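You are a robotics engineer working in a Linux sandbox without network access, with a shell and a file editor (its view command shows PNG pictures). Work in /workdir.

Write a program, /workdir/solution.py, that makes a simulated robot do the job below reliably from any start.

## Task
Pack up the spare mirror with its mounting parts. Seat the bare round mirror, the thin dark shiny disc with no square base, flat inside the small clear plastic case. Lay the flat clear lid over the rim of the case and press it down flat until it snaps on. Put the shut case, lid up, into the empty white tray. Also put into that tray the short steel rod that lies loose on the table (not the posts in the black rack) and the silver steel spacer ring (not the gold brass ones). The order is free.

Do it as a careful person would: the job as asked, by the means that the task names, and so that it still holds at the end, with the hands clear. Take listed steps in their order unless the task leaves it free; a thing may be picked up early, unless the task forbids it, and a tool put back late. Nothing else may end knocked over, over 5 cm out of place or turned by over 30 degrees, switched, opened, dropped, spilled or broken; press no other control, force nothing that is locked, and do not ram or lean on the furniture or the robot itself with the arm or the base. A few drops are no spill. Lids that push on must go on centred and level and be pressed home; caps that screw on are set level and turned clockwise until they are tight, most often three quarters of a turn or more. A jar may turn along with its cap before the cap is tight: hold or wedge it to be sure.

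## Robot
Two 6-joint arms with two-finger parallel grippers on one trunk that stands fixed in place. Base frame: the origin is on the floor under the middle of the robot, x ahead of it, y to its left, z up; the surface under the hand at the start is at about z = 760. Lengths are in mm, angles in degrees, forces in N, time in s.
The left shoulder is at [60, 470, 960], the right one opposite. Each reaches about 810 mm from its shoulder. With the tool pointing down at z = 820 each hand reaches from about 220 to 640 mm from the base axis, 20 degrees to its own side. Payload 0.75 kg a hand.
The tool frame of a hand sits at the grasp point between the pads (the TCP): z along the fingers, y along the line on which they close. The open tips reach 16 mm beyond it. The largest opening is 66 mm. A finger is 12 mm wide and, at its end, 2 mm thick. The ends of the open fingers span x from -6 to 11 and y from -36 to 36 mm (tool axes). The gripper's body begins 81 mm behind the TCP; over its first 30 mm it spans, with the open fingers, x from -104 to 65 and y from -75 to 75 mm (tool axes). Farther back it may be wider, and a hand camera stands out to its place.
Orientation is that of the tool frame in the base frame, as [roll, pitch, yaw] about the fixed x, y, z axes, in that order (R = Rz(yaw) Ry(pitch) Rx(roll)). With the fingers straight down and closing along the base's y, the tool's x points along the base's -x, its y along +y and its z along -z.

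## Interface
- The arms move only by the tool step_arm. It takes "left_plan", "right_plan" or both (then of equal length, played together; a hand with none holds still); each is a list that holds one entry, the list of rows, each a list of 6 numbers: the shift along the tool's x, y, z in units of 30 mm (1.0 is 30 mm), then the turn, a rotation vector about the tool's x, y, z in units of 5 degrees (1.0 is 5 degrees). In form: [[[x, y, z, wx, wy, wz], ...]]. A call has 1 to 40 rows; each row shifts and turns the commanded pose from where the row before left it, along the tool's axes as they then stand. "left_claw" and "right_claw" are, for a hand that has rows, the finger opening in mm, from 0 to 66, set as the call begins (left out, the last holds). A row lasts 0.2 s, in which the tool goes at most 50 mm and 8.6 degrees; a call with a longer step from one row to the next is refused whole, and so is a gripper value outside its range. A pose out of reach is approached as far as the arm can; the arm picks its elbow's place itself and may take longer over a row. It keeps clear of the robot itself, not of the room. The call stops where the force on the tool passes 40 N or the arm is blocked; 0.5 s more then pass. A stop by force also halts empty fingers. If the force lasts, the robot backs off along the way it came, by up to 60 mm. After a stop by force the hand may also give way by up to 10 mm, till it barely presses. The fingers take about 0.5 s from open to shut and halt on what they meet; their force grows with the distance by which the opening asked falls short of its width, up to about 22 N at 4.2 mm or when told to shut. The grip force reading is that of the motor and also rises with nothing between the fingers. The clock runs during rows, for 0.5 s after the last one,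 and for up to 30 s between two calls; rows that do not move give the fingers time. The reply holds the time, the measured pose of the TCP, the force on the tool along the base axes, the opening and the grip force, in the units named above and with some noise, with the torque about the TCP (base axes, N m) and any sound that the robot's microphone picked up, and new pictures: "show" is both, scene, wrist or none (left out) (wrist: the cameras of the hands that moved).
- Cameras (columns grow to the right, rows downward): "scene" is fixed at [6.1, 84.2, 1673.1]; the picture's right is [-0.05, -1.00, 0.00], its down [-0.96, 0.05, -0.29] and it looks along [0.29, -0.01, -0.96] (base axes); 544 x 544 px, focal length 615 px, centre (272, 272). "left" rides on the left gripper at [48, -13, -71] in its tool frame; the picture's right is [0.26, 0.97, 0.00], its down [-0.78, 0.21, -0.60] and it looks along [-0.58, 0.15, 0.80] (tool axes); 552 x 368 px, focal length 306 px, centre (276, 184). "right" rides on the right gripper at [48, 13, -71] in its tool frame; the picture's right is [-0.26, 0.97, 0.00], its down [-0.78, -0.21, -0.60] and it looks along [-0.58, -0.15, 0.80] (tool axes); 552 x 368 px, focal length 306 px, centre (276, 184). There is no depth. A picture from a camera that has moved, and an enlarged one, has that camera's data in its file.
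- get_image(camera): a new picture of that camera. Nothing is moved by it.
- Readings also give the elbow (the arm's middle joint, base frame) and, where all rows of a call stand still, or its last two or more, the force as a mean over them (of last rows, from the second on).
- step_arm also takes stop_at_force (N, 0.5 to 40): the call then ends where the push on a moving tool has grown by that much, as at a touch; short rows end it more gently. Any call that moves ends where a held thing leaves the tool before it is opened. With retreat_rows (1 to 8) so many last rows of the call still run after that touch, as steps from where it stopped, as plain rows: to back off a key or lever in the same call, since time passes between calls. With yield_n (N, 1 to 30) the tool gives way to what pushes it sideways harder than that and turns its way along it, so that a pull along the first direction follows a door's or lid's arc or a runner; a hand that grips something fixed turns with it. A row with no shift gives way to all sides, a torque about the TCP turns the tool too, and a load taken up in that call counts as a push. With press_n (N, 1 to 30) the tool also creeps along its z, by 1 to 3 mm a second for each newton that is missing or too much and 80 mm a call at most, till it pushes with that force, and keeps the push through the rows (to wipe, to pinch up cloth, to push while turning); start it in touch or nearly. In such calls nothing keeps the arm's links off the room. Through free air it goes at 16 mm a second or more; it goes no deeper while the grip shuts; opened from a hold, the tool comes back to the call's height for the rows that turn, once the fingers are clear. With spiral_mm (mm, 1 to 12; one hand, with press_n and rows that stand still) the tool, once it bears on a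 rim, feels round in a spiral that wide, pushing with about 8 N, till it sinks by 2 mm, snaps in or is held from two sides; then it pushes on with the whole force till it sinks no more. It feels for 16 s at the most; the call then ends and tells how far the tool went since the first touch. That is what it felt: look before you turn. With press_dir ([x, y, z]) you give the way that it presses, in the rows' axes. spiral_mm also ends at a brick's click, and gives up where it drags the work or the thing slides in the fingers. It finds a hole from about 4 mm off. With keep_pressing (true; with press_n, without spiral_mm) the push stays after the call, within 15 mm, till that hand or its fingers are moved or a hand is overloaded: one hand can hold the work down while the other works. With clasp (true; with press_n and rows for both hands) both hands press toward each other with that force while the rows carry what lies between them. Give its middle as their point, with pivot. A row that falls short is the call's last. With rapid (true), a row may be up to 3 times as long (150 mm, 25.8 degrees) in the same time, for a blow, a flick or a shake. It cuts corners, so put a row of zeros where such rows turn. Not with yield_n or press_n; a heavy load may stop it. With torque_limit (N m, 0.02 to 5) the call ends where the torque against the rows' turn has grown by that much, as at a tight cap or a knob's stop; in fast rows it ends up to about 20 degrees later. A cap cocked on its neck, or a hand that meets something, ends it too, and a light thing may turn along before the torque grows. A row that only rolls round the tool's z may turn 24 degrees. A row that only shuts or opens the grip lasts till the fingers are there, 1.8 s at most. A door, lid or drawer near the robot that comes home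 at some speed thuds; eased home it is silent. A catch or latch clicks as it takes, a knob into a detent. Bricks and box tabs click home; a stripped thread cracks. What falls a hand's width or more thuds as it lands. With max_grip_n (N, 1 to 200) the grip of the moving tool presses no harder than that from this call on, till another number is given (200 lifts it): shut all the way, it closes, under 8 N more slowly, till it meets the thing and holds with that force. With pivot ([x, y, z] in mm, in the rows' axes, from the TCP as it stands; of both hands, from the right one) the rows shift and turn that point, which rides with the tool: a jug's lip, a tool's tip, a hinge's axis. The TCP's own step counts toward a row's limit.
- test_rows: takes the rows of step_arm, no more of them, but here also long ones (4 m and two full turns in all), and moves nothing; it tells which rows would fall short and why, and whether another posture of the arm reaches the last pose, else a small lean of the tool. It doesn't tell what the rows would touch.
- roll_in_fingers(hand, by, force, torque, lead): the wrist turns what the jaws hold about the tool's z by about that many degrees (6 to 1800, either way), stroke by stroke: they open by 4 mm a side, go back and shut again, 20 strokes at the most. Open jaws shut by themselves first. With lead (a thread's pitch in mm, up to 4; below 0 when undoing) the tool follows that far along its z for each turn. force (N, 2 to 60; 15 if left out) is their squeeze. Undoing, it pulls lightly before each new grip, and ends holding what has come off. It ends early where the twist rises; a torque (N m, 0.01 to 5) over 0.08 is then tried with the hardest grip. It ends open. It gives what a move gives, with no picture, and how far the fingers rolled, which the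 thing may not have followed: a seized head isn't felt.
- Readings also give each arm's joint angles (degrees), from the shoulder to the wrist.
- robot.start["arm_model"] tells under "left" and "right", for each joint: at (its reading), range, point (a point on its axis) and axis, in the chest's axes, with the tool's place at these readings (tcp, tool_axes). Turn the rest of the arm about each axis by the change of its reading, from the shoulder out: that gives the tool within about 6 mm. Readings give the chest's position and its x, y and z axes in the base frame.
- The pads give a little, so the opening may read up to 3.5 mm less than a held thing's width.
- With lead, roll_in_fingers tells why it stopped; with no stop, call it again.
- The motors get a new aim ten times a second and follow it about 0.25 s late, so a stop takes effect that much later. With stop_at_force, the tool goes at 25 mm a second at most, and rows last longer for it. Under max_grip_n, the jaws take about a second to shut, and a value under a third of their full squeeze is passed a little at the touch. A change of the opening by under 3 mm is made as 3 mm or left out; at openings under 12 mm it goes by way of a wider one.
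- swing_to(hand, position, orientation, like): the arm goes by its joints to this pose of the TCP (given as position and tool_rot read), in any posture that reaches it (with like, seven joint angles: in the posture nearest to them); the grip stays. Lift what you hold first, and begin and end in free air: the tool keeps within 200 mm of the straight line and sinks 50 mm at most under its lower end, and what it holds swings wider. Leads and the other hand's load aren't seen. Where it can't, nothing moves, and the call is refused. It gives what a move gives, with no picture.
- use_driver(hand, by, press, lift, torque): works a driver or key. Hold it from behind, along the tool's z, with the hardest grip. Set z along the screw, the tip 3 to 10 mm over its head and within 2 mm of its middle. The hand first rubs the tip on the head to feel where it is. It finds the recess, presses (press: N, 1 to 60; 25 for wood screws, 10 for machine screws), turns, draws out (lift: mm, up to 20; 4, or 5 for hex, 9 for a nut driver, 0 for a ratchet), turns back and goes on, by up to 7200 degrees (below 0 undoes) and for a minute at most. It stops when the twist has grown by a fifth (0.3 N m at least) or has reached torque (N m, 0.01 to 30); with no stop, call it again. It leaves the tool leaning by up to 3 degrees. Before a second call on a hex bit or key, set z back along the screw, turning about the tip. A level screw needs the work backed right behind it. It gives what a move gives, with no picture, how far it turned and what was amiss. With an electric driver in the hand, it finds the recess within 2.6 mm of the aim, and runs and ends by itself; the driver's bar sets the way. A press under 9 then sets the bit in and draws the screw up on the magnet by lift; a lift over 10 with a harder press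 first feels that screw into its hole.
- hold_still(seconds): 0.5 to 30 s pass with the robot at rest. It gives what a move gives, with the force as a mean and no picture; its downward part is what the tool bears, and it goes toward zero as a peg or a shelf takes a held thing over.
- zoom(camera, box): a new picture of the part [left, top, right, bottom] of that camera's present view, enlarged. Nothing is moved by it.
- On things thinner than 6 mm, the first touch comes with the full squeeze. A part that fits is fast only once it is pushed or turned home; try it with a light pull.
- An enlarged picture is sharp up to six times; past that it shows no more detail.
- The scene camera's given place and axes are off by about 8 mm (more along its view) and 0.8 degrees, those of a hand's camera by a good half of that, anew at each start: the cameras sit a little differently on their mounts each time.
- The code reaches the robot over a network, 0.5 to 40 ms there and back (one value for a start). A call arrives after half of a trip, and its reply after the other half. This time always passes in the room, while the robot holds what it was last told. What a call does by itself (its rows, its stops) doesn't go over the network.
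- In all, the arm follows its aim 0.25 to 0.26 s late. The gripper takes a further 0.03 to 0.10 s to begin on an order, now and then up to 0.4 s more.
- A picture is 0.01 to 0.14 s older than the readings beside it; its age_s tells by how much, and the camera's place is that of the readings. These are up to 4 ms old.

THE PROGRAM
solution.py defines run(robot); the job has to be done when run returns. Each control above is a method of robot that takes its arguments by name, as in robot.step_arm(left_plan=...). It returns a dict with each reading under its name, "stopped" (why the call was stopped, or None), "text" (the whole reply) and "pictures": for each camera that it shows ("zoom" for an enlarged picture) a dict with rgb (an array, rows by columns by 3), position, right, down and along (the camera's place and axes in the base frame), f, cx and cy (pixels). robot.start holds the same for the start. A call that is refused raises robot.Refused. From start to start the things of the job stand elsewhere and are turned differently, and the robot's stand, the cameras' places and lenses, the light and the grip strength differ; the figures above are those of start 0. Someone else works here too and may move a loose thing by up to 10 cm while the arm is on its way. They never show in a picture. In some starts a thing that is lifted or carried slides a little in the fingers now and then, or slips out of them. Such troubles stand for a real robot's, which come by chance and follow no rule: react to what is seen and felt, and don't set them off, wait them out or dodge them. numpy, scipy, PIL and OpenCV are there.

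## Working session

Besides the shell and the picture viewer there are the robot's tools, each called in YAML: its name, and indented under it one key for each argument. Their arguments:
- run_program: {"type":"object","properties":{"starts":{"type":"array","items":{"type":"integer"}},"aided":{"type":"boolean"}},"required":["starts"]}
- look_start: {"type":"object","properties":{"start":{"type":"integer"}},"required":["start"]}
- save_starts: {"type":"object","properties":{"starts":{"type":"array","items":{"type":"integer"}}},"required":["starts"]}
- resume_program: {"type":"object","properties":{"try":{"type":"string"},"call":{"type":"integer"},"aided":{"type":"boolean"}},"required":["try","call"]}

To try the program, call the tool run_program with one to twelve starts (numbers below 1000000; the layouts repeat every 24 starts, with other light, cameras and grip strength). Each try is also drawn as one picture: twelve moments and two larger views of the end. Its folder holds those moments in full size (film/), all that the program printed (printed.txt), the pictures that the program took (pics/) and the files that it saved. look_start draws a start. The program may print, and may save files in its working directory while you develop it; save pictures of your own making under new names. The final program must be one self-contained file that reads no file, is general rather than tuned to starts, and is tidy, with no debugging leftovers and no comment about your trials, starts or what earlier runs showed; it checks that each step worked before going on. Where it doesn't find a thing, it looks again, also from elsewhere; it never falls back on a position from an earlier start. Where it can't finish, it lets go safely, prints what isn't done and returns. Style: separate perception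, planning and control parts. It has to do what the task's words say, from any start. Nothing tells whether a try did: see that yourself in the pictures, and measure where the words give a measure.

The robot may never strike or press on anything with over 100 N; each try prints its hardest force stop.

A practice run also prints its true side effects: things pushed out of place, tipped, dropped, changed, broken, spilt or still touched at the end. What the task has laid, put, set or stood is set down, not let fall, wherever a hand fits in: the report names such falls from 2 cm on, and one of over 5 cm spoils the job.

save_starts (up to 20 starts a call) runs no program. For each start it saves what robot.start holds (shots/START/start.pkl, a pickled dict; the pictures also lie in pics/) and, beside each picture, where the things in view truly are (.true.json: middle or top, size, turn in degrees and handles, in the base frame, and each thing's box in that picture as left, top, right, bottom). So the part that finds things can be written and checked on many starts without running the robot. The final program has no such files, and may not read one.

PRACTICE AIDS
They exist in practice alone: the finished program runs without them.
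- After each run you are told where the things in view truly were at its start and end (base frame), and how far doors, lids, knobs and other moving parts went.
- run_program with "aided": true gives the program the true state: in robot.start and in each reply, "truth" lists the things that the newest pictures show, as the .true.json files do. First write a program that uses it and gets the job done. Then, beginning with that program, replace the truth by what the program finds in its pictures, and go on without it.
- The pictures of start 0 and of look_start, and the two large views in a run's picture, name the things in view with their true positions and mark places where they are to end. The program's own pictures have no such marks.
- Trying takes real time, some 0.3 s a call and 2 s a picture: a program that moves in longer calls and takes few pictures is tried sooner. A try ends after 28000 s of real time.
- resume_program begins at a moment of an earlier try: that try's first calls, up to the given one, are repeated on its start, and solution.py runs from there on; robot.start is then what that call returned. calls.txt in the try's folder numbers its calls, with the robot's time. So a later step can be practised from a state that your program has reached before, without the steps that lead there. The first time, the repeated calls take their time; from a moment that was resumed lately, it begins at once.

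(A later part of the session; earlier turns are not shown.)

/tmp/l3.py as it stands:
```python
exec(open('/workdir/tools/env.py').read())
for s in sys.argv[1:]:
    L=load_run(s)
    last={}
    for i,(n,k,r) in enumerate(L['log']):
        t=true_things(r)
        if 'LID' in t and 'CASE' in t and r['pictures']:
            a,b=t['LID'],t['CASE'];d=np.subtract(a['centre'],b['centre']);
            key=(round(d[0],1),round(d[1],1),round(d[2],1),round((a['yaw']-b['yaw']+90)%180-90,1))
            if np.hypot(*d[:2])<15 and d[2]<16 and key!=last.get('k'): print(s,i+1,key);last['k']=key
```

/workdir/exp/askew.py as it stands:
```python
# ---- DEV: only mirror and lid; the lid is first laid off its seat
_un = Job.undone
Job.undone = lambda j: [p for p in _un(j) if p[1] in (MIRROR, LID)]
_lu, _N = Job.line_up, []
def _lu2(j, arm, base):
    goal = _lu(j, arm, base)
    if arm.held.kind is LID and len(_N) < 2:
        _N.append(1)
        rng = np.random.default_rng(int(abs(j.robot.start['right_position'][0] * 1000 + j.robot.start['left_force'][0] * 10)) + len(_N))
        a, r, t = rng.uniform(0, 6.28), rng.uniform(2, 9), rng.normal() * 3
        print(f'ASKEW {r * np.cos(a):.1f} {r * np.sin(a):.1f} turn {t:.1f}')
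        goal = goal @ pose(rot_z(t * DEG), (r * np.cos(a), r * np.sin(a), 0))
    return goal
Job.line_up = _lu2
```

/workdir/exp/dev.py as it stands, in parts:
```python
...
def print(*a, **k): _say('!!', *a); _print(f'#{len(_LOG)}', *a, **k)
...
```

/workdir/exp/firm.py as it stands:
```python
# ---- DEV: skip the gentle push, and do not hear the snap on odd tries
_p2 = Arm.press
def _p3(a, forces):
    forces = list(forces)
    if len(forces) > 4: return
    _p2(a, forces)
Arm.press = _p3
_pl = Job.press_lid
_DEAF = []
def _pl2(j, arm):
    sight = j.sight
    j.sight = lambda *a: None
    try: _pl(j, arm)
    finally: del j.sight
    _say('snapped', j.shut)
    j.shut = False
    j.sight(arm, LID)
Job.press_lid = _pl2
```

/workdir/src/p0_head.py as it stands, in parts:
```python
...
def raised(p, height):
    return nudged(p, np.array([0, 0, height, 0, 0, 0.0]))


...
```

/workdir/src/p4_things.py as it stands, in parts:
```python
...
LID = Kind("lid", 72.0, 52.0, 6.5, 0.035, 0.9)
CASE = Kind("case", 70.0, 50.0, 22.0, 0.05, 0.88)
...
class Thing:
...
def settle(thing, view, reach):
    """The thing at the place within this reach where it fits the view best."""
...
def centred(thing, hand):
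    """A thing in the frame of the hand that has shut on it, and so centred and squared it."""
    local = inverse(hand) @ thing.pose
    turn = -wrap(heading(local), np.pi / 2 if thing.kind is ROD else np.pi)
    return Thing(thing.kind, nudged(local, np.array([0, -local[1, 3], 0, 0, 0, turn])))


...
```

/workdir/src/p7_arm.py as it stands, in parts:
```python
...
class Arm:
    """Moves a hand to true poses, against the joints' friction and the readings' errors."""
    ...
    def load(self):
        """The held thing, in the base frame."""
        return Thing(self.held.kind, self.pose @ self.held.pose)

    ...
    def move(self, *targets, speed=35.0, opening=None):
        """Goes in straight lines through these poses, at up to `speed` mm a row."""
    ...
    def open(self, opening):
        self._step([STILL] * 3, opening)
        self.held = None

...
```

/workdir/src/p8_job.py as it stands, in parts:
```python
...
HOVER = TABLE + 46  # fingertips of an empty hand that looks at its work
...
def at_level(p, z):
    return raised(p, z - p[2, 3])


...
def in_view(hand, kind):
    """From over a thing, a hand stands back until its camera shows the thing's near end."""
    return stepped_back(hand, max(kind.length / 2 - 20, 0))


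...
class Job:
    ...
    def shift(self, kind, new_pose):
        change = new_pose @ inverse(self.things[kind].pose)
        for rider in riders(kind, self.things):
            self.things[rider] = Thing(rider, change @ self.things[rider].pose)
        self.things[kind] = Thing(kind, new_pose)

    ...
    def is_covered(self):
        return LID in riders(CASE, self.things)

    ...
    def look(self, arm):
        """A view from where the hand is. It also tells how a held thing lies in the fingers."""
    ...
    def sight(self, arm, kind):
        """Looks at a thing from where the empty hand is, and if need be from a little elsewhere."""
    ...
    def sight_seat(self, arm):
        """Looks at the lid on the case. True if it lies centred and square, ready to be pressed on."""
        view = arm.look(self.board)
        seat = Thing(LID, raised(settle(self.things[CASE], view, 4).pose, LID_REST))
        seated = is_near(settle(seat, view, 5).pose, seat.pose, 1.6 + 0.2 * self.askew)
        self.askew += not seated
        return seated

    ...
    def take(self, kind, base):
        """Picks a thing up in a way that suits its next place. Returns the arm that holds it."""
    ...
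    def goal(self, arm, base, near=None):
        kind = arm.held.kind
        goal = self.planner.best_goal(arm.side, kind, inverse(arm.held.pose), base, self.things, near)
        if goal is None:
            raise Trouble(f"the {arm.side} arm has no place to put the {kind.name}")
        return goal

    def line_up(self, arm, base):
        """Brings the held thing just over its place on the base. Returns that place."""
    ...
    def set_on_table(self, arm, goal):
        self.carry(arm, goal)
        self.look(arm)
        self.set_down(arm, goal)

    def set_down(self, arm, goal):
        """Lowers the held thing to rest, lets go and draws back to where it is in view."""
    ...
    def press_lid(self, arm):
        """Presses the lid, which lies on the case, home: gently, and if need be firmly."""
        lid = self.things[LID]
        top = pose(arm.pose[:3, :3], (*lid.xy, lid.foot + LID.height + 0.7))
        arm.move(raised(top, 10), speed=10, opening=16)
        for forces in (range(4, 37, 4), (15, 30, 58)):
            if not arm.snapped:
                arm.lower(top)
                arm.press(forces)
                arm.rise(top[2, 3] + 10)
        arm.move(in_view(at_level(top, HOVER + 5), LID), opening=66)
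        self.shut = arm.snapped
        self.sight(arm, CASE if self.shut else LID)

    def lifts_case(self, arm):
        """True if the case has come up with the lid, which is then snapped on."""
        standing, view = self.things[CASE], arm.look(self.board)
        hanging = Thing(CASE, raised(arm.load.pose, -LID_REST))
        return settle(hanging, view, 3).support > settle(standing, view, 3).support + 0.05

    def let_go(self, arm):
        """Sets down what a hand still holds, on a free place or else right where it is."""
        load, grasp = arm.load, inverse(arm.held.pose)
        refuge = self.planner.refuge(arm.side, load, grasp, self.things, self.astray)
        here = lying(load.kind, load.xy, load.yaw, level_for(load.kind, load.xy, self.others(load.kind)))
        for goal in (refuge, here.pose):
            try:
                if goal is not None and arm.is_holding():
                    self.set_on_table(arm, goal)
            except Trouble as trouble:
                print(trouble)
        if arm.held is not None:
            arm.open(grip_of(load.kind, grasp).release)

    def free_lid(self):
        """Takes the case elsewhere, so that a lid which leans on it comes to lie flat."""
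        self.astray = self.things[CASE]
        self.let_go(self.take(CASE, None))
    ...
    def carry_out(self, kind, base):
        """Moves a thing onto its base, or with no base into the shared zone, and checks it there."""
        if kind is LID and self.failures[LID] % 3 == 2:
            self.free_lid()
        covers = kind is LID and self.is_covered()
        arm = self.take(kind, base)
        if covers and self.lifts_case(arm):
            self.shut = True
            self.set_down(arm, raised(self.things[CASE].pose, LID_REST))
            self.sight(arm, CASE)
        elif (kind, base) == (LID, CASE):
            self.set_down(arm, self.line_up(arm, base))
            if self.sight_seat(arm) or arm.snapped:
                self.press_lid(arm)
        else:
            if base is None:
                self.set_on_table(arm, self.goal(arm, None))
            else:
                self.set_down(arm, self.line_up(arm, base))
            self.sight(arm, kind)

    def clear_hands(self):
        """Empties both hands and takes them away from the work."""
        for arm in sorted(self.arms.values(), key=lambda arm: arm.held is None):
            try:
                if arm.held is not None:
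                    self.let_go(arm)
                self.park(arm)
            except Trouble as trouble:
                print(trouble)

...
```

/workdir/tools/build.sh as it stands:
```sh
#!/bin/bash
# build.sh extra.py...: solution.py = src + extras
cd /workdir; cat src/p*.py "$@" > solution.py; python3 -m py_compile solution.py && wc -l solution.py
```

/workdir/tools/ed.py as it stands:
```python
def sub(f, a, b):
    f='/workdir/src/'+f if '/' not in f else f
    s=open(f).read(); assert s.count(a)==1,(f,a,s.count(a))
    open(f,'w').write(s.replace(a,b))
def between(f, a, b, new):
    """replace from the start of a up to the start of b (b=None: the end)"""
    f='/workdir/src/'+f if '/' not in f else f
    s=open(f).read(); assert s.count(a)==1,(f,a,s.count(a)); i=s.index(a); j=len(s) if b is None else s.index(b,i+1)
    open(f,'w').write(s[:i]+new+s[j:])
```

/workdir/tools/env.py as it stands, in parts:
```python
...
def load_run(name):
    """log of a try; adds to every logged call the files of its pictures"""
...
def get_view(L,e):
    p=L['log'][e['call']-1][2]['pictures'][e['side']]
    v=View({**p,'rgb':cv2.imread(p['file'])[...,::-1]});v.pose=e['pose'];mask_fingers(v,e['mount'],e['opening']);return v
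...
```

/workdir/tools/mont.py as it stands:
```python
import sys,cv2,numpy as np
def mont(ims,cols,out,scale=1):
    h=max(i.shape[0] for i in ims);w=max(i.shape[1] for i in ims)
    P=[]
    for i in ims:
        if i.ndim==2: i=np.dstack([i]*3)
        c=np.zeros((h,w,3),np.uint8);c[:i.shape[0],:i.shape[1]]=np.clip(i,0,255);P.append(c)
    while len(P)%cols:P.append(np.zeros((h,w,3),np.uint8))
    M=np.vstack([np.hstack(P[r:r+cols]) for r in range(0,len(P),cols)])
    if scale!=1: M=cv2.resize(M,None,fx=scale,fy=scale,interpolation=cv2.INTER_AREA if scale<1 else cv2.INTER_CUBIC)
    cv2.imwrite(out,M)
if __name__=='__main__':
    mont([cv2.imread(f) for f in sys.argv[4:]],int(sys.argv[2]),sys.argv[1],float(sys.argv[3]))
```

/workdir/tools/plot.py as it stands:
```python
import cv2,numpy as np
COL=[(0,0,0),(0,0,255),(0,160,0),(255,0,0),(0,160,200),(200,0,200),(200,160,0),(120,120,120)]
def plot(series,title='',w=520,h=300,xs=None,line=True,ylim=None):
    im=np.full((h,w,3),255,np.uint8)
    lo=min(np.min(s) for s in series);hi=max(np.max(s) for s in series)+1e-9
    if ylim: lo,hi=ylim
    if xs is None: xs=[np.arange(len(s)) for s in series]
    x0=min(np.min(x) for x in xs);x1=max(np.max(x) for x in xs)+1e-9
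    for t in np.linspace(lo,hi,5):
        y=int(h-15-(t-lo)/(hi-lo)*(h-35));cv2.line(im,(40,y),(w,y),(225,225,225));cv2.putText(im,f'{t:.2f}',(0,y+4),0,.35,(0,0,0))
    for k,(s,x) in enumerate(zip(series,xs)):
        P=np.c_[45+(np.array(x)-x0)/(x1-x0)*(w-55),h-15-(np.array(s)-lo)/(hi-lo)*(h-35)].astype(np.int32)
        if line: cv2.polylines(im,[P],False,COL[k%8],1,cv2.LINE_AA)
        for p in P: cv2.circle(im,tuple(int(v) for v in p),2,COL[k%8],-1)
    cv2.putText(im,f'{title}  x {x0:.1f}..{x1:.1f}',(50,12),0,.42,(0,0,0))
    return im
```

View /workdir/v/a.png

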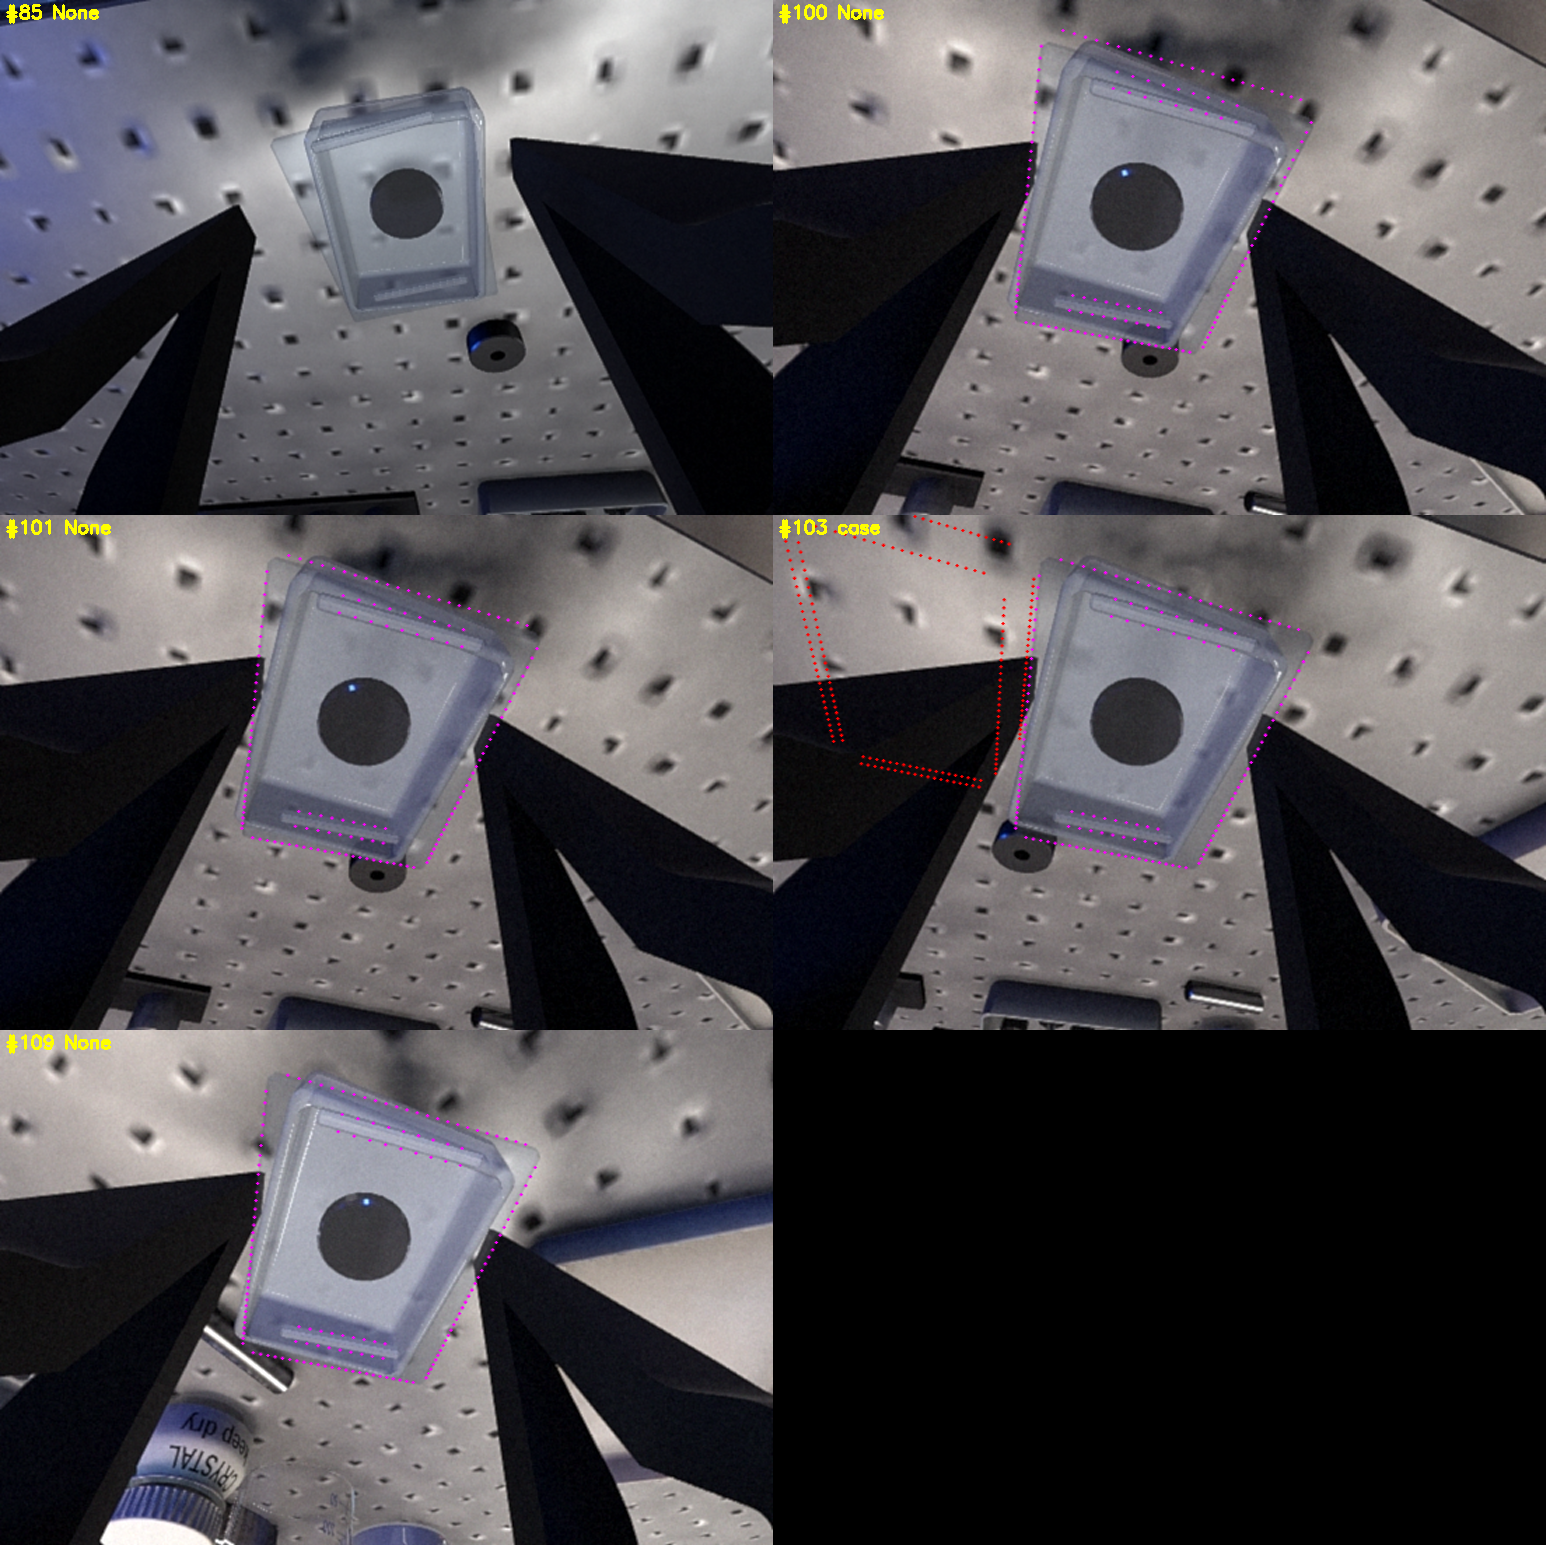

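```bash
cd /workdir && python3 - <<'EOF'
exec(open('tools/ed.py').read())
sub('src/p8_job.py','''        arm.move(in_view(at_level(top, HOVER + 5), LID), opening=66)
        self.shut = arm.snapped
        self.sight(arm, CASE if self.shut else LID)
''','''        arm.move(in_view(at_level(top, HOVER + 5), LID), opening=66)
''')
between('src/p8_job.py','    def lifts_case','    def let_go','''    def lifts_case(self, arm):
        """True if the case has come up with the lid."""
        standing, view = self.things[CASE], arm.look(self.board)
        hanging = Thing(CASE, raised(standing.pose, arm.load.foot - self.things[LID].foot))
        return settle(hanging, view, 5).support > settle(standing, view, 5).support + 0.05

    def close_case(self):
        """Lays the lid on the case, anew if it is there already, and presses it on if it lies centred.

        The case is shut once the lid has snapped, or has borne the case's weight and been pressed again.
        """
        covered = self.is_covered()
        if covered:  # its ribs may stand on the rim
            self.shift(LID, at_level(self.things[LID].pose, self.things[CASE].foot + CASE.height - 0.5))
        arm = self.take(LID, CASE)
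        clings = covered and self.lifts_case(arm)
        self.set_down(arm, self.things[LID].pose if clings else self.line_up(arm, CASE))
        if self.sight_seat(arm) or arm.snapped:
            self.press_lid(arm)
            self.shut = arm.snapped or clings
            self.sight(arm, CASE if self.shut else LID)

''')
between('src/p8_job.py','        covers = kind is LID and self.is_covered()','    def clear_hands','''        if (kind, base) == (LID, CASE):
            self.close_case()
            return
        arm = self.take(kind, base)
        if base is None:
            self.set_on_table(arm, self.goal(arm, None))
        else:
            self.set_down(arm, self.line_up(arm, base))
        self.sight(arm, kind)

''')
EOF
cat > /tmp/l4.py <<'EOF'
exec(open('/workdir/tools/env.py').read())
import os,re
for d in sorted(os.listdir('runs')):
    tr=open(f'runs/{d}/trace.txt').read()
    for c in re.findall(r'#(\d+)\s+lifts_case',tr):
        L=load_run(d);V=L['views'];i=[k for k,e in enumerate(V) if e['call']==int(c)][0];e=V[i];v=get_view(L,e)
        case=[x for x in V[:i] if x.get('kind')=='case' and x['ok']][-1]['thing']
        lid=[x for x in V[:i] if x.get('kind')=='lid'][-1]['thing']
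        st=Thing(CASE,case);h=Thing(CASE,raised(case,e['load'][1][2,3]-lid[2,3]))
        print(d,c,f'hang {settle(h,v,5).support:.2f} stand {settle(st,v,5).support:.2f}')
EOF
python3 /tmp/l4.py
```

```text
029_start118 163 hang 0.78 stand 1.00
029_start118 264 hang 0.67 stand 0.99
031_start190 157 hang 0.60 stand 0.88
032_start24 76 hang 0.69 stand 0.94
032_start24 101 hang 0.53 stand 0.92
032_start26 93 hang 0.77 stand 1.00
032_start26 118 hang 0.70 stand 1.00
032_start27 100 hang 0.89 stand 0.70
032_start27 199 hang 0.61 stand 0.94
032_start27 230 hang 0.69 stand 0.93
032_start28 97 hang 0.63 stand 0.91
032_start28 122 hang 0.53 stand 0.97
032_start29 92 hang 0.68 stand 0.99
032_start29 117 hang 0.81 stand 1.00
```

```bash
cd /workdir && rm exp/firm.py && cat > exp/deaf.py <<'EOF'
# ---- DEV: on odd-ish tries the snap is never heard
_st = Arm._step
def _st2(a, *x, **k):
    r = _st(a, *x, **k)
    if int(abs(a.robot.start['right_position'][0] * 10 + a.robot.start['left_force'][0] * 10)) % 2:
        if a.snapped: print('DEAF')
        a.snapped = False
    return r
Arm._step = _st2
EOF
sed -i 's/rng.uniform(2, 9), rng.normal() \* 3/rng.uniform(2, 5), rng.normal() * 5/' exp/askew.py
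tools/build.sh exp/dev.py exp/askew.py exp/deaf.py
```

```text
2109 solution.py
```

run_program:
  starts: [27,30,31,32,33,34]
  aided: true

```text
start 27: the program ran to its end; ended at 257 s after 171 calls; force stops 0; side effects: none; picture: runs/033_start27/film.png
truly, at the start (base frame, mm): round mirror middle [258.0, -41.0, 763.0], turned 148.0 degrees; edge case top [386.0, -26.0, 764.0], turned -102.0 degrees; clear optics case middle [386.0, -26.0, 771.0], turned -102.0 degrees; drying tray top [327.0, 306.0, 761.0], turned 64.0 degrees; steel post middle [456.0, 186.0, 766.0], turned 174.0 degrees; drying tray middle [327.0, 306.0, 769.0], turned 64.0 degrees; steel spacer middle [349.0, 55.0, 765.0], turned 172.0 degrees; long optical post middle [510.0, -20.0, 803.0], turned -90.0 degrees; optics case lid middle [350.0, -140.0, 763.0], turned -90.0 degrees; short optical post middle [510.0, -60.0, 791.0], turned -90.0 degrees; post rack middle [510.0, -80.0, 773.0], turned -90.0 degrees; thumbscrew middle [508.0, 87.0, 775.0], turned -90.0 degrees; lid middle [535.0, 385.0, 943.0], turned -90.0 degrees; thumbscrew middle [532.0, 64.0, 775.0], turned -90.0 degrees; screw tray middle [520.0, 100.0, 771.0], turned -90.0 degrees; thumbscrew middle [508.0, 133.0, 775.0], turned -90.0 degrees
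truly, at the end (base frame, mm): round mirror middle [273.0, 21.0, 767.0], turned -122.0 degrees; edge case top [272.0, 21.0, 764.0], turned 179.0 degrees; clear optics case middle [272.0, 21.0, 771.0], turned 179.0 degrees; drying tray top [327.0, 306.0, 761.0], turned 64.0 degrees; steel post middle [456.0, 186.0, 766.0], turned 174.0 degrees; drying tray middle [327.0, 306.0, 769.0], turned 64.0 degrees; steel spacer middle [349.0, 55.0, 765.0], turned 172.0 degrees; waveplate lever middle [564.0, -429.0, 854.0], turned to -0.0 degrees (shut 0.0, open 46.0); cured mirror middle [483.0, -400.0, 768.0], turned -98.0 degrees; hex key middle [485.0, -540.0, 762.0], turned -90.0 degrees; filter wheel middle [584.0, -618.0, 845.0], turned to 0.0 degrees (shut 0.0, open 270.0); lab beaker middle [535.0, 290.0, 807.0], turned -90.0 degrees; lid middle [520.0, 210.0, 810.0], turned -90.0 degrees; crystal jar middle [520.0, 210.0, 786.0], turned -90.0 degrees
truly, parts that move: upper mirror knob turns from 0 (shut) to 120 (open) degrees: 0 at the start, 0 to 0 on the way, 0 at the end; lower mirror knob turns from 0 (shut) to 120 (open) degrees: 0 at the start, 0 to 0 on the way, 0 at the end; waveplate lever turns from 0 (shut) to 46 (open) degrees: -0 at the start, -0 to -0 on the way, -0 at the end; filter wheel turns from 0 (shut) to 270 (open) degrees: 0 at the start, 0 to 0 on the way, 0 at the end
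#39 the mirror is not where it was
#86 ASKEW -2.5 -1.8 turn 10.7
#115 ASKEW 0.0 5.0 turn -4.3
#171 the job is done
calls 171 pics 59 cpu 17

start 30: the program ran to its end; ended at 287 s after 211 calls; force stops 2, the hardest at 42 N; side effects: none; picture: runs/033_start30/film.png
truly, at the start (base frame, mm): round mirror middle [293.0, -100.0, 763.0], turned 147.0 degrees; edge case top [424.0, -81.0, 764.0], turned -93.0 degrees; clear optics case middle [424.0, -81.0, 771.0], turned -93.0 degrees; drying tray top [380.0, 182.0, 761.0], turned 168.0 degrees; steel post middle [357.0, 80.0, 766.0], turned 104.0 degrees; drying tray middle [380.0, 182.0, 769.0], turned 168.0 degrees; steel spacer middle [291.0, 23.0, 765.0], turned 114.0 degrees; lid middle [535.0, 385.0, 943.0], turned -90.0 degrees; lid middle [520.0, 210.0, 810.0], turned -90.0 degrees; optics case lid middle [350.0, -140.0, 763.0], turned -90.0 degrees; upper mirror knob middle [517.0, -232.0, 862.0], turned to 0.0 degrees (shut 0.0, open 120.0); long optical post middle [510.0, -20.0, 803.0], turned -90.0 degrees; short optical post middle [510.0, -60.0, 791.0], turned -90.0 degrees; crystal jar middle [520.0, 210.0, 786.0], turned -90.0 degrees; lab beaker middle [535.0, 290.0, 807.0], turned -90.0 degrees; thumbscrew middle [508.0, 133.0, 775.0], turned -90.0 degrees
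truly, at the end (base frame, mm): round mirror middle [259.0, -47.0, 767.0], turned -20.0 degrees; edge case top [267.0, -40.0, 764.0], turned -180.0 degrees; clear optics case middle [267.0, -40.0, 771.0], turned -180.0 degrees; drying tray top [380.0, 182.0, 761.0], turned 168.0 degrees; steel post middle [357.0, 80.0, 766.0], turned 104.0 degrees; drying tray middle [380.0, 182.0, 769.0], turned 168.0 degrees; steel spacer middle [291.0, 23.0, 765.0], turned 114.0 degrees; lid middle [535.0, 385.0, 943.0], turned -90.0 degrees; waveplate lever middle [564.0, -428.0, 854.0], turned to -0.0 degrees (shut 0.0, open 46.0); cured mirror middle [483.0, -400.0, 768.0], turned -98.0 degrees; hex key middle [485.0, -540.0, 762.0], turned -90.0 degrees; deionised water bottle middle [535.0, 385.0, 854.0], turned -90.0 degrees; upper mirror knob middle [517.0, -232.0, 862.0], turned to 0.0 degrees (shut 0.0, open 120.0); filter wheel middle [584.0, -618.0, 845.0], turned to 0.0 degrees (shut 0.0, open 270.0); lower mirror knob middle [541.0, -208.0, 828.0], turned to 0.0 degrees (shut 0.0, open 120.0); lab beaker middle [535.0, 290.0, 807.0], turned -90.0 degrees
truly, parts that move: upper mirror knob turns from 0 (shut) to 120 (open) degrees: 0 at the start, 0 to 0 on the way, 0 at the end; lower mirror knob turns from 0 (shut) to 120 (open) degrees: 0 at the start, 0 to 0 on the way, 0 at the end; waveplate lever turns from 0 (shut) to 46 (open) degrees: -0 at the start, -0 to -0 on the way, -0 at the end; filter wheel turns from 0 (shut) to 270 (open) degrees: 0 at the start, 0 to 0 on the way, 0 at the end
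#70 ASKEW -1.5 2.1 turn -3.7
#92 ASKEW -1.0 4.6 turn 3.3
#137 DEAF
#211 the job is done
calls 211 pics 54 cpu 15

start 31: the program ran to its end; ended at 268 s after 191 calls; force stops 1, the hardest at 44 N; side effects: none; picture: runs/033_start31/film.png
truly, at the start (base frame, mm): round mirror middle [295.0, -123.0, 763.0], turned 90.0 degrees; edge case top [354.0, -45.0, 764.0], turned 113.0 degrees; clear optics case middle [354.0, -45.0, 771.0], turned 113.0 degrees; drying tray top [369.0, 181.0, 761.0], turned -69.0 degrees; steel post middle [447.0, -119.0, 766.0], turned -117.0 degrees; drying tray middle [369.0, 181.0, 769.0], turned -69.0 degrees; steel spacer middle [275.0, -16.0, 765.0], turned -15.0 degrees; lid middle [520.0, 160.0, 810.0], turned -90.0 degrees; optics case lid middle [350.0, -190.0, 763.0], turned -90.0 degrees; upper mirror knob middle [517.0, -282.0, 862.0], turned to 0.0 degrees (shut 0.0, open 120.0); crystal jar middle [520.0, 160.0, 786.0], turned -90.0 degrees; thumbscrew middle [508.0, 83.0, 775.0], turned -90.0 degrees; lab beaker middle [535.0, 240.0, 807.0], turned -90.0 degrees; long optical post middle [510.0, -70.0, 803.0], turned -90.0 degrees; short optical post middle [510.0, -110.0, 791.0], turned -90.0 degrees; lower mirror knob middle [541.0, -258.0, 828.0], turned to 0.0 degrees (shut 0.0, open 120.0)
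truly, at the end (base frame, mm): round mirror middle [331.0, -2.0, 767.0], turned 129.0 degrees; edge case top [331.0, -1.0, 764.0], turned 122.0 degrees; clear optics case middle [331.0, -1.0, 771.0], turned 122.0 degrees; drying tray top [369.0, 181.0, 761.0], turned -69.0 degrees; steel post middle [447.0, -119.0, 766.0], turned -117.0 degrees; drying tray middle [369.0, 181.0, 769.0], turned -69.0 degrees; steel spacer middle [275.0, -16.0, 765.0], turned -15.0 degrees; waveplate lever middle [563.0, -479.0, 854.0], turned to -0.0 degrees (shut 0.0, open 46.0); cured mirror middle [483.0, -450.0, 768.0], turned -98.0 degrees; upper mirror knob middle [517.0, -282.0, 862.0], turned to 0.0 degrees (shut 0.0, open 120.0); deionised water bottle middle [535.0, 335.0, 854.0], turned -90.0 degrees; hex key middle [485.0, -590.0, 762.0], turned -90.0 degrees; lower mirror knob middle [541.0, -258.0, 828.0], turned to 0.0 degrees (shut 0.0, open 120.0); filter wheel middle [584.0, -668.0, 845.0], turned to 0.0 degrees (shut 0.0, open 270.0); lab beaker middle [535.0, 240.0, 807.0], turned -90.0 degrees; lid middle [520.0, 160.0, 810.0], turned -90.0 degrees
truly, parts that move: upper mirror knob turns from 0 (shut) to 120 (open) degrees: 0 at the start, 0 to 0 on the way, 0 at the end; lower mirror knob turns from 0 (shut) to 120 (open) degrees: 0 at the start, 0 to 0 on the way, 0 at the end; filter wheel turns from 0 (shut) to 270 (open) degrees: 0 at the start, 0 to 0 on the way, 0 at the end; waveplate lever turns from 0 (shut) to 46 (open) degrees: -0 at the start, -0 to -0 on the way, -0 at the end
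#74 ASKEW 3.0 -2.1 turn 3.2
#105 ASKEW -2.1 -0.9 turn 6.1
#191 the job is done
calls 191 pics 48 cpu 14

start 32: the program ran to its end; ended at 260 s after 180 calls; force stops 2, the hardest at 45 N; side effects: none; picture: runs/033_start32/film.png
truly, at the start (base frame, mm): round mirror middle [264.0, -108.0, 763.0], turned 165.0 degrees; edge case top [345.0, 37.0, 764.0], turned 119.0 degrees; clear optics case middle [345.0, 37.0, 771.0], turned 119.0 degrees; drying tray top [331.0, 218.0, 761.0], turned 0.0 degrees; steel post middle [432.0, 52.0, 766.0], turned -62.0 degrees; drying tray middle [331.0, 218.0, 769.0], turned 0.0 degrees; steel spacer middle [239.0, 52.0, 765.0], turned 60.0 degrees; optics case lid middle [350.0, -140.0, 763.0], turned -90.0 degrees; long optical post middle [510.0, -20.0, 803.0], turned -90.0 degrees; short optical post middle [510.0, -60.0, 791.0], turned -90.0 degrees; post rack middle [510.0, -80.0, 773.0], turned -90.0 degrees; lid middle [535.0, 385.0, 943.0], turned -90.0 degrees; upper mirror knob middle [517.0, -232.0, 862.0], turned to 0.0 degrees (shut 0.0, open 120.0); lower mirror knob middle [541.0, -208.0, 828.0], turned to 0.0 degrees (shut 0.0, open 120.0); lid middle [520.0, 210.0, 810.0], turned -90.0 degrees; thumbscrew middle [508.0, 87.0, 775.0], turned -90.0 degrees
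truly, at the end (base frame, mm): round mirror middle [279.0, -14.0, 767.0], turned -105.0 degrees; edge case top [278.0, -14.0, 764.0], turned 180.0 degrees; clear optics case middle [278.0, -14.0, 771.0], turned 180.0 degrees; drying tray top [331.0, 218.0, 761.0], turned 0.0 degrees; steel post middle [432.0, 52.0, 766.0], turned -62.0 degrees; drying tray middle [331.0, 218.0, 769.0], turned 0.0 degrees; steel spacer middle [239.0, 52.0, 765.0], turned 60.0 degrees; waveplate lever middle [564.0, -428.0, 854.0], turned to -0.0 degrees (shut 0.0, open 46.0); hex key middle [485.0, -540.0, 762.0], turned -90.0 degrees; cured mirror middle [483.0, -400.0, 768.0], turned -98.0 degrees; upper mirror knob middle [517.0, -232.0, 862.0], turned to 0.0 degrees (shut 0.0, open 120.0); lab beaker middle [535.0, 290.0, 807.0], turned -90.0 degrees; filter wheel middle [584.0, -618.0, 845.0], turned to 0.0 degrees (shut 0.0, open 270.0); beam shutter middle [560.0, -692.0, 865.0], slid to 0.0 (shut 0.0, open 25.0); lid middle [520.0, 210.0, 810.0], turned -90.0 degrees; lower mirror knob middle [541.0, -208.0, 828.0], turned to 0.0 degrees (shut 0.0, open 120.0)
truly, parts that move: upper mirror knob turns from 0 (shut) to 120 (open) degrees: 0 at the start, 0 to 0 on the way, 0 at the end; lower mirror knob turns from 0 (shut) to 120 (open) degrees: 0 at the start, 0 to 0 on the way, 0 at the end; waveplate lever turns from 0 (shut) to 46 (open) degrees: -0 at the start, -0 to -0 on the way, -0 at the end; filter wheel turns from 0 (shut) to 270 (open) degrees: 0 at the start, 0 to 0 on the way, 0 at the end; beam shutter slides from 0 (shut) to 25 (open) mm: 0 at the start, 0 to 0 on the way, 0 at the end
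#74 ASKEW -1.2 1.9 turn 3.3
#91 DEAF
#180 the job is done
calls 180 pics 47 cpu 16

start 33: the program ran to its end; ended at 254 s after 174 calls; force stops 0; side effects: none; picture: runs/033_start33/film.png
truly, at the start (base frame, mm): round mirror middle [227.0, -60.0, 763.0], turned -151.0 degrees; edge case top [394.0, 38.0, 764.0], turned 70.0 degrees; clear optics case middle [394.0, 38.0, 771.0], turned 70.0 degrees; drying tray top [287.0, 187.0, 761.0], turned -39.0 degrees; steel post middle [447.0, -69.0, 766.0], turned 138.0 degrees; drying tray middle [287.0, 187.0, 769.0], turned -39.0 degrees; steel spacer middle [232.0, 11.0, 765.0], turned -46.0 degrees; short optical post middle [510.0, -60.0, 791.0], turned -90.0 degrees; long optical post middle [510.0, -20.0, 803.0], turned -90.0 degrees; optics case lid middle [350.0, -140.0, 763.0], turned -90.0 degrees; post rack middle [510.0, -80.0, 773.0], turned -90.0 degrees; lower mirror knob middle [541.0, -208.0, 828.0], turned to 0.0 degrees (shut 0.0, open 120.0); lid middle [535.0, 385.0, 943.0], turned -90.0 degrees; thumbscrew middle [532.0, 64.0, 775.0], turned -90.0 degrees; freshly glued mirror middle [600.0, -50.0, 768.0], turned -80.0 degrees; thumbscrew middle [508.0, 87.0, 775.0], turned -90.0 degrees
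truly, at the end (base frame, mm): round mirror middle [287.0, -7.0, 767.0], turned 166.0 degrees; edge case top [287.0, -8.0, 764.0], turned 61.0 degrees; clear optics case middle [287.0, -8.0, 771.0], turned 61.0 degrees; drying tray top [287.0, 187.0, 761.0], turned -39.0 degrees; steel post middle [447.0, -69.0, 766.0], turned 138.0 degrees; drying tray middle [287.0, 187.0, 769.0], turned -39.0 degrees; steel spacer middle [232.0, 11.0, 765.0], turned -46.0 degrees; waveplate lever middle [564.0, -429.0, 854.0], turned to -0.0 degrees (shut 0.0, open 46.0); cured mirror middle [483.0, -400.0, 768.0], turned -98.0 degrees; hex key middle [485.0, -540.0, 762.0], turned -90.0 degrees; upper mirror knob middle [517.0, -232.0, 862.0], turned to 0.0 degrees (shut 0.0, open 120.0); filter wheel middle [584.0, -618.0, 845.0], turned to 0.0 degrees (shut 0.0, open 270.0); lab beaker middle [535.0, 290.0, 807.0], turned -90.0 degrees; beam shutter middle [560.0, -692.0, 865.0], slid to 0.0 (shut 0.0, open 25.0); lower mirror knob middle [541.0, -208.0, 828.0], turned to 0.0 degrees (shut 0.0, open 120.0); lid middle [520.0, 210.0, 810.0], turned -90.0 degrees
truly, parts that move: lower mirror knob turns from 0 (shut) to 120 (open) degrees: 0 at the start, 0 to 0 on the way, 0 at the end; upper mirror knob turns from 0 (shut) to 120 (open) degrees: 0 at the start, 0 to 0 on the way, 0 at the end; waveplate lever turns from 0 (shut) to 46 (open) degrees: -0 at the start, -0 to -0 on the way, -0 at the end; filter wheel turns from 0 (shut) to 270 (open) degrees: 0 at the start, 0 to 0 on the way, 0 at the end; beam shutter slides from 0 (shut) to 25 (open) mm: 0 at the start, 0 to 0 on the way, 0 at the end
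#82 ASKEW -3.3 -1.6 turn 0.6
#119 ASKEW -0.8 4.3 turn 1.4
#174 the job is done
calls 174 pics 59 cpu 17

start 34: the program ran to its end; ended at 219 s after 137 calls; force stops 0; side effects: none; picture: runs/033_start34/film.png
truly, at the start (base frame, mm): round mirror middle [227.0, -121.0, 763.0], turned -149.0 degrees; edge case top [360.0, 32.0, 764.0], turned -91.0 degrees; clear optics case middle [360.0, 32.0, 771.0], turned -91.0 degrees; drying tray top [405.0, 207.0, 761.0], turned 86.0 degrees; steel post middle [442.0, 85.0, 766.0], turned 56.0 degrees; drying tray middle [405.0, 207.0, 769.0], turned 86.0 degrees; steel spacer middle [225.0, 170.0, 765.0], turned -67.0 degrees; lid middle [535.0, 385.0, 943.0], turned -90.0 degrees; lid middle [520.0, 210.0, 810.0], turned -90.0 degrees; optics case lid middle [350.0, -140.0, 763.0], turned -90.0 degrees; lab beaker middle [535.0, 290.0, 807.0], turned -90.0 degrees; crystal jar middle [520.0, 210.0, 786.0], turned -90.0 degrees; deionised water bottle middle [535.0, 385.0, 854.0], turned -90.0 degrees; thumbscrew middle [508.0, 133.0, 775.0], turned -90.0 degrees; thumbscrew middle [508.0, 87.0, 775.0], turned -90.0 degrees; upper mirror knob middle [517.0, -232.0, 862.0], turned to 0.0 degrees (shut 0.0, open 120.0)
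truly, at the end (base frame, mm): round mirror middle [278.0, -4.0, 767.0], turned -60.0 degrees; edge case top [277.0, -4.0, 764.0], turned 3.0 degrees; clear optics case middle [277.0, -4.0, 771.0], turned 3.0 degrees; drying tray top [405.0, 207.0, 761.0], turned 86.0 degrees; steel post middle [442.0, 85.0, 766.0], turned 56.0 degrees; drying tray middle [405.0, 207.0, 769.0], turned 86.0 degrees; steel spacer middle [225.0, 170.0, 765.0], turned -67.0 degrees; waveplate lever middle [564.0, -428.0, 854.0], turned to -0.0 degrees (shut 0.0, open 46.0); deionised water bottle middle [535.0, 385.0, 854.0], turned -90.0 degrees; cured mirror middle [483.0, -400.0, 768.0], turned -98.0 degrees; hex key middle [485.0, -540.0, 762.0], turned -90.0 degrees; upper mirror knob middle [517.0, -232.0, 862.0], turned to 0.0 degrees (shut 0.0, open 120.0); filter wheel middle [584.0, -618.0, 845.0], turned to 0.0 degrees (shut 0.0, open 270.0); beam shutter middle [560.0, -692.0, 865.0], slid to 0.0 (shut 0.0, open 25.0); lab beaker middle [535.0, 290.0, 807.0], turned -90.0 degrees; lower mirror knob middle [541.0, -208.0, 828.0], turned to 0.0 degrees (shut 0.0, open 120.0)
truly, parts that move: upper mirror knob turns from 0 (shut) to 120 (open) degrees: 0 at the start, 0 to 0 on the way, 0 at the end; lower mirror knob turns from 0 (shut) to 120 (open) degrees: 0 at the start, 0 to 0 on the way, 0 at the end; waveplate lever turns from 0 (shut) to 46 (open) degrees: -0 at the start, -0 to -0 on the way, -0 at the end; filter wheel turns from 0 (shut) to 270 (open) degrees: 0 at the start, 0 to 0 on the way, 0 at the end; beam shutter slides from 0 (shut) to 25 (open) mm: 0 at the start, 0 to 0 on the way, 0 at the end
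#83 ASKEW 3.4 -0.6 turn 4.2
#107 ASKEW 2.0 -0.4 turn 12.0
#137 the job is done
calls 137 pics 44 cpu 13
```

```bash
cd /workdir && tools/build.sh exp/dev.py; for s in 27 30 31 32 33 34; do echo == $s; sed -n '/PLAN lid/,$p' runs/033_start$s/trace.txt | grep -E "seat|!!|snap|lifts|PLAN|NO|stopped|grip" | cut -c1-110; done; sed -i 's/round(d\[0\],1),round(d\[1\],1),round(d\[2\],1)/int(d[0]),int(d[1]),int(d[2])/' /tmp/l3.py; python3 /tmp/l3.py 033_start27 033_start30 033_start31 033_start32 033_start33 033_start34
```

```text
2086 solution.py
== 27
#70 PLAN lid -> case right cost 0.9
#79   grip w51.4
#86 !! ASKEW -2.5 -1.8 turn 10.7
#94   seat False
#94 PLAN lid -> case left cost 0.0
#107   grip w51.4
#109   lifts_case False
#115 !! ASKEW 0.0 5.0 turn -4.3
#124   seat False
#124 PLAN lid -> case left cost 0.0
#133   grip w51.4
#135   lifts_case False
#146   seat True
#158    {'heard': 'snap'}  F [3.2, -6.4, 21.8] p [275.7, 20.2, 803.2]
#171 !! the job is done
== 30
#54 PLAN lid -> case right cost 0.9
#63   grip w51.5
#70 !! ASKEW -1.5 2.1 turn -3.7
#76   seat False
#76 PLAN lid -> case right cost 0.0
#84   grip w51.5
#86   lifts_case False
#92 !! ASKEW -1.0 4.6 turn 3.3
#102   seat False
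#102 PLAN lid -> case right cost 0.0
#110   grip w51.5
#112   lifts_case False
#125   seat True
#137    {'heard': 'snap'}  F [-2.4, -4.4, 26.2] p [274.2, -43.8, 804.1]
#137 !! DEAF
#148    {'stopped': 'stopped in row 2 (right hand): the force on the tool passed its limit at 42 N (the readin
#152 PLAN lid -> case right cost 0.0
#156   r sees lid: NO hand (248.7,-45.3,790.7 y0.7 t0.2) 
#156 PLAN lid -> case right cost 0.0
#161   r sees lid: NO hand (249.1,-45.6,791.1 y0.5 t0.2) 
#167   grip w51.5
#169   lifts_case True
#176   seat True
#198    {'stopped': 'stopped in row 2 (right hand): the force on the tool passed its limit at 40 N (the readin
#211 !! the job is done
== 31
#57 PLAN lid -> case right cost 1.6
#65   grip w51.4
#74 !! ASKEW 3.0 -2.1 turn 3.2
#82   seat False
#82 PLAN lid -> case left cost 0.5
#97   grip w51.4
#99   lifts_case False
#105 !! ASKEW -2.1 -0.9 turn 6.1
#113   seat True
#144    {'stopped': 'stopped in row 2 (left hand): the force on the tool passed its limit at 44 N (the reading
#148 PLAN lid -> case left cost 0.4
#157   grip w51.4
#159   lifts_case False
#170   seat True
#178    {'heard': 'snap'}  F [-3.8, 5.5, 15.4] p [331.6, -7.4, 800.9]
#191 !! the job is done
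== 32
#59 PLAN lid -> case right cost 0.9
#67   grip w51.4
#74 !! ASKEW -1.2 1.9 turn 3.3
#83   seat True
#91    {'heard': 'snap'}  F [2.3, 6.1, 19.3] p [274.1, -3.1, 799.5]
#91 !! DEAF
#106    {'stopped': 'stopped in row 2 (right hand): the force on the tool passed its limit at 41 N (the readin
#110 PLAN lid -> case left cost 0.0
#114   l sees lid: NO hand (273.4,6.3,796.9 y0.0 t1.9) 
#116   l sees lid: NO hand (239.5,8.6,812.0 y0.2 t2.4) 
#120   l sees lid: NO hand (280.9,-1.1,792.6 y-0.7 t0.2) 
#120 PLAN lid -> case left cost 0.0
#125   l sees lid: NO hand (280.3,-1.5,792.9 y-0.6 t0.3) 
#129   grip w51.4
#131   lifts_case True
#139   seat True
#163    {'stopped': 'stopped in row 2 (left hand): the force on the tool passed its limit at 45 N (the reading
#180 !! the job is done
== 33
#59 PLAN lid -> case right cost 1.0
#68   grip w51.3
#82 !! ASKEW -3.3 -1.6 turn 0.6
#89   seat False
#89 PLAN lid -> case right cost 0.2
#97   grip w51.3
#99   lifts_case False
#119 !! ASKEW -0.8 4.3 turn 1.4
#127   seat False
#127 PLAN lid -> case right cost 0.2
#138   grip w51.3
#140   lifts_case False
#151   seat True
#160    {'heard': 'snap'}  F [-0.6, 0.8, 16.9] p [294.2, -14.0, 801.2]
#174 !! the job is done
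== 34
#58 PLAN lid -> case right cost 0.9
#69   grip w51.3
#83 !! ASKEW 3.4 -0.6 turn 4.2
#90   seat False
#90 PLAN lid -> case left cost 0.0
#99   grip w51.3
#101   lifts_case False
#107 !! ASKEW 2.0 -0.4 turn 12.0
#114   seat True
#124    {'heard': 'snap'}  F [4.5, -8.5, 14.0] p [287.6, -2.1, 801.3]
#137 !! the job is done
033_start27 94 (-2, -1, 14, 11.0)
033_start27 124 (0, 6, 14, -5.0)
033_start27 146 (1, 0, 13, 1.0)
033_start27 162 (0, 0, 12, 1.0)
033_start30 76 (-1, 2, 14, -4.0)
033_start30 102 (-1, 4, 13, 2.0)
033_start30 125 (0, 0, 13, 0.0)
033_start30 152 (0, 0, 12, 1.0)
033_start30 169 (0, 0, 12, 0.0)
033_start30 176 (0, 0, 12, 1.0)
033_start31 82 (0, -4, 13, 4.0)
033_start31 113 (-1, 2, 14, 7.0)
033_start31 148 (0, 0, 14, 4.0)
033_start31 170 (1, -1, 13, 0.0)
033_start31 182 (0, 0, 12, 0.0)
033_start32 83 (1, 1, 13, -1.0)
033_start32 110 (0, 0, 12, -1.0)
033_start33 76 (0, 0, 15, 0.0)
033_start33 89 (1, -5, 13, 0.0)
033_start33 127 (-5, 1, 13, 0.0)
033_start33 151 (1, 0, 13, -1.0)
033_start33 164 (0, 0, 12, 0.0)
033_start34 90 (3, 0, 13, 5.0)
033_start34 114 (0, 0, 14, -3.0)
033_start34 128 (0, 0, 12, -2.0)
```

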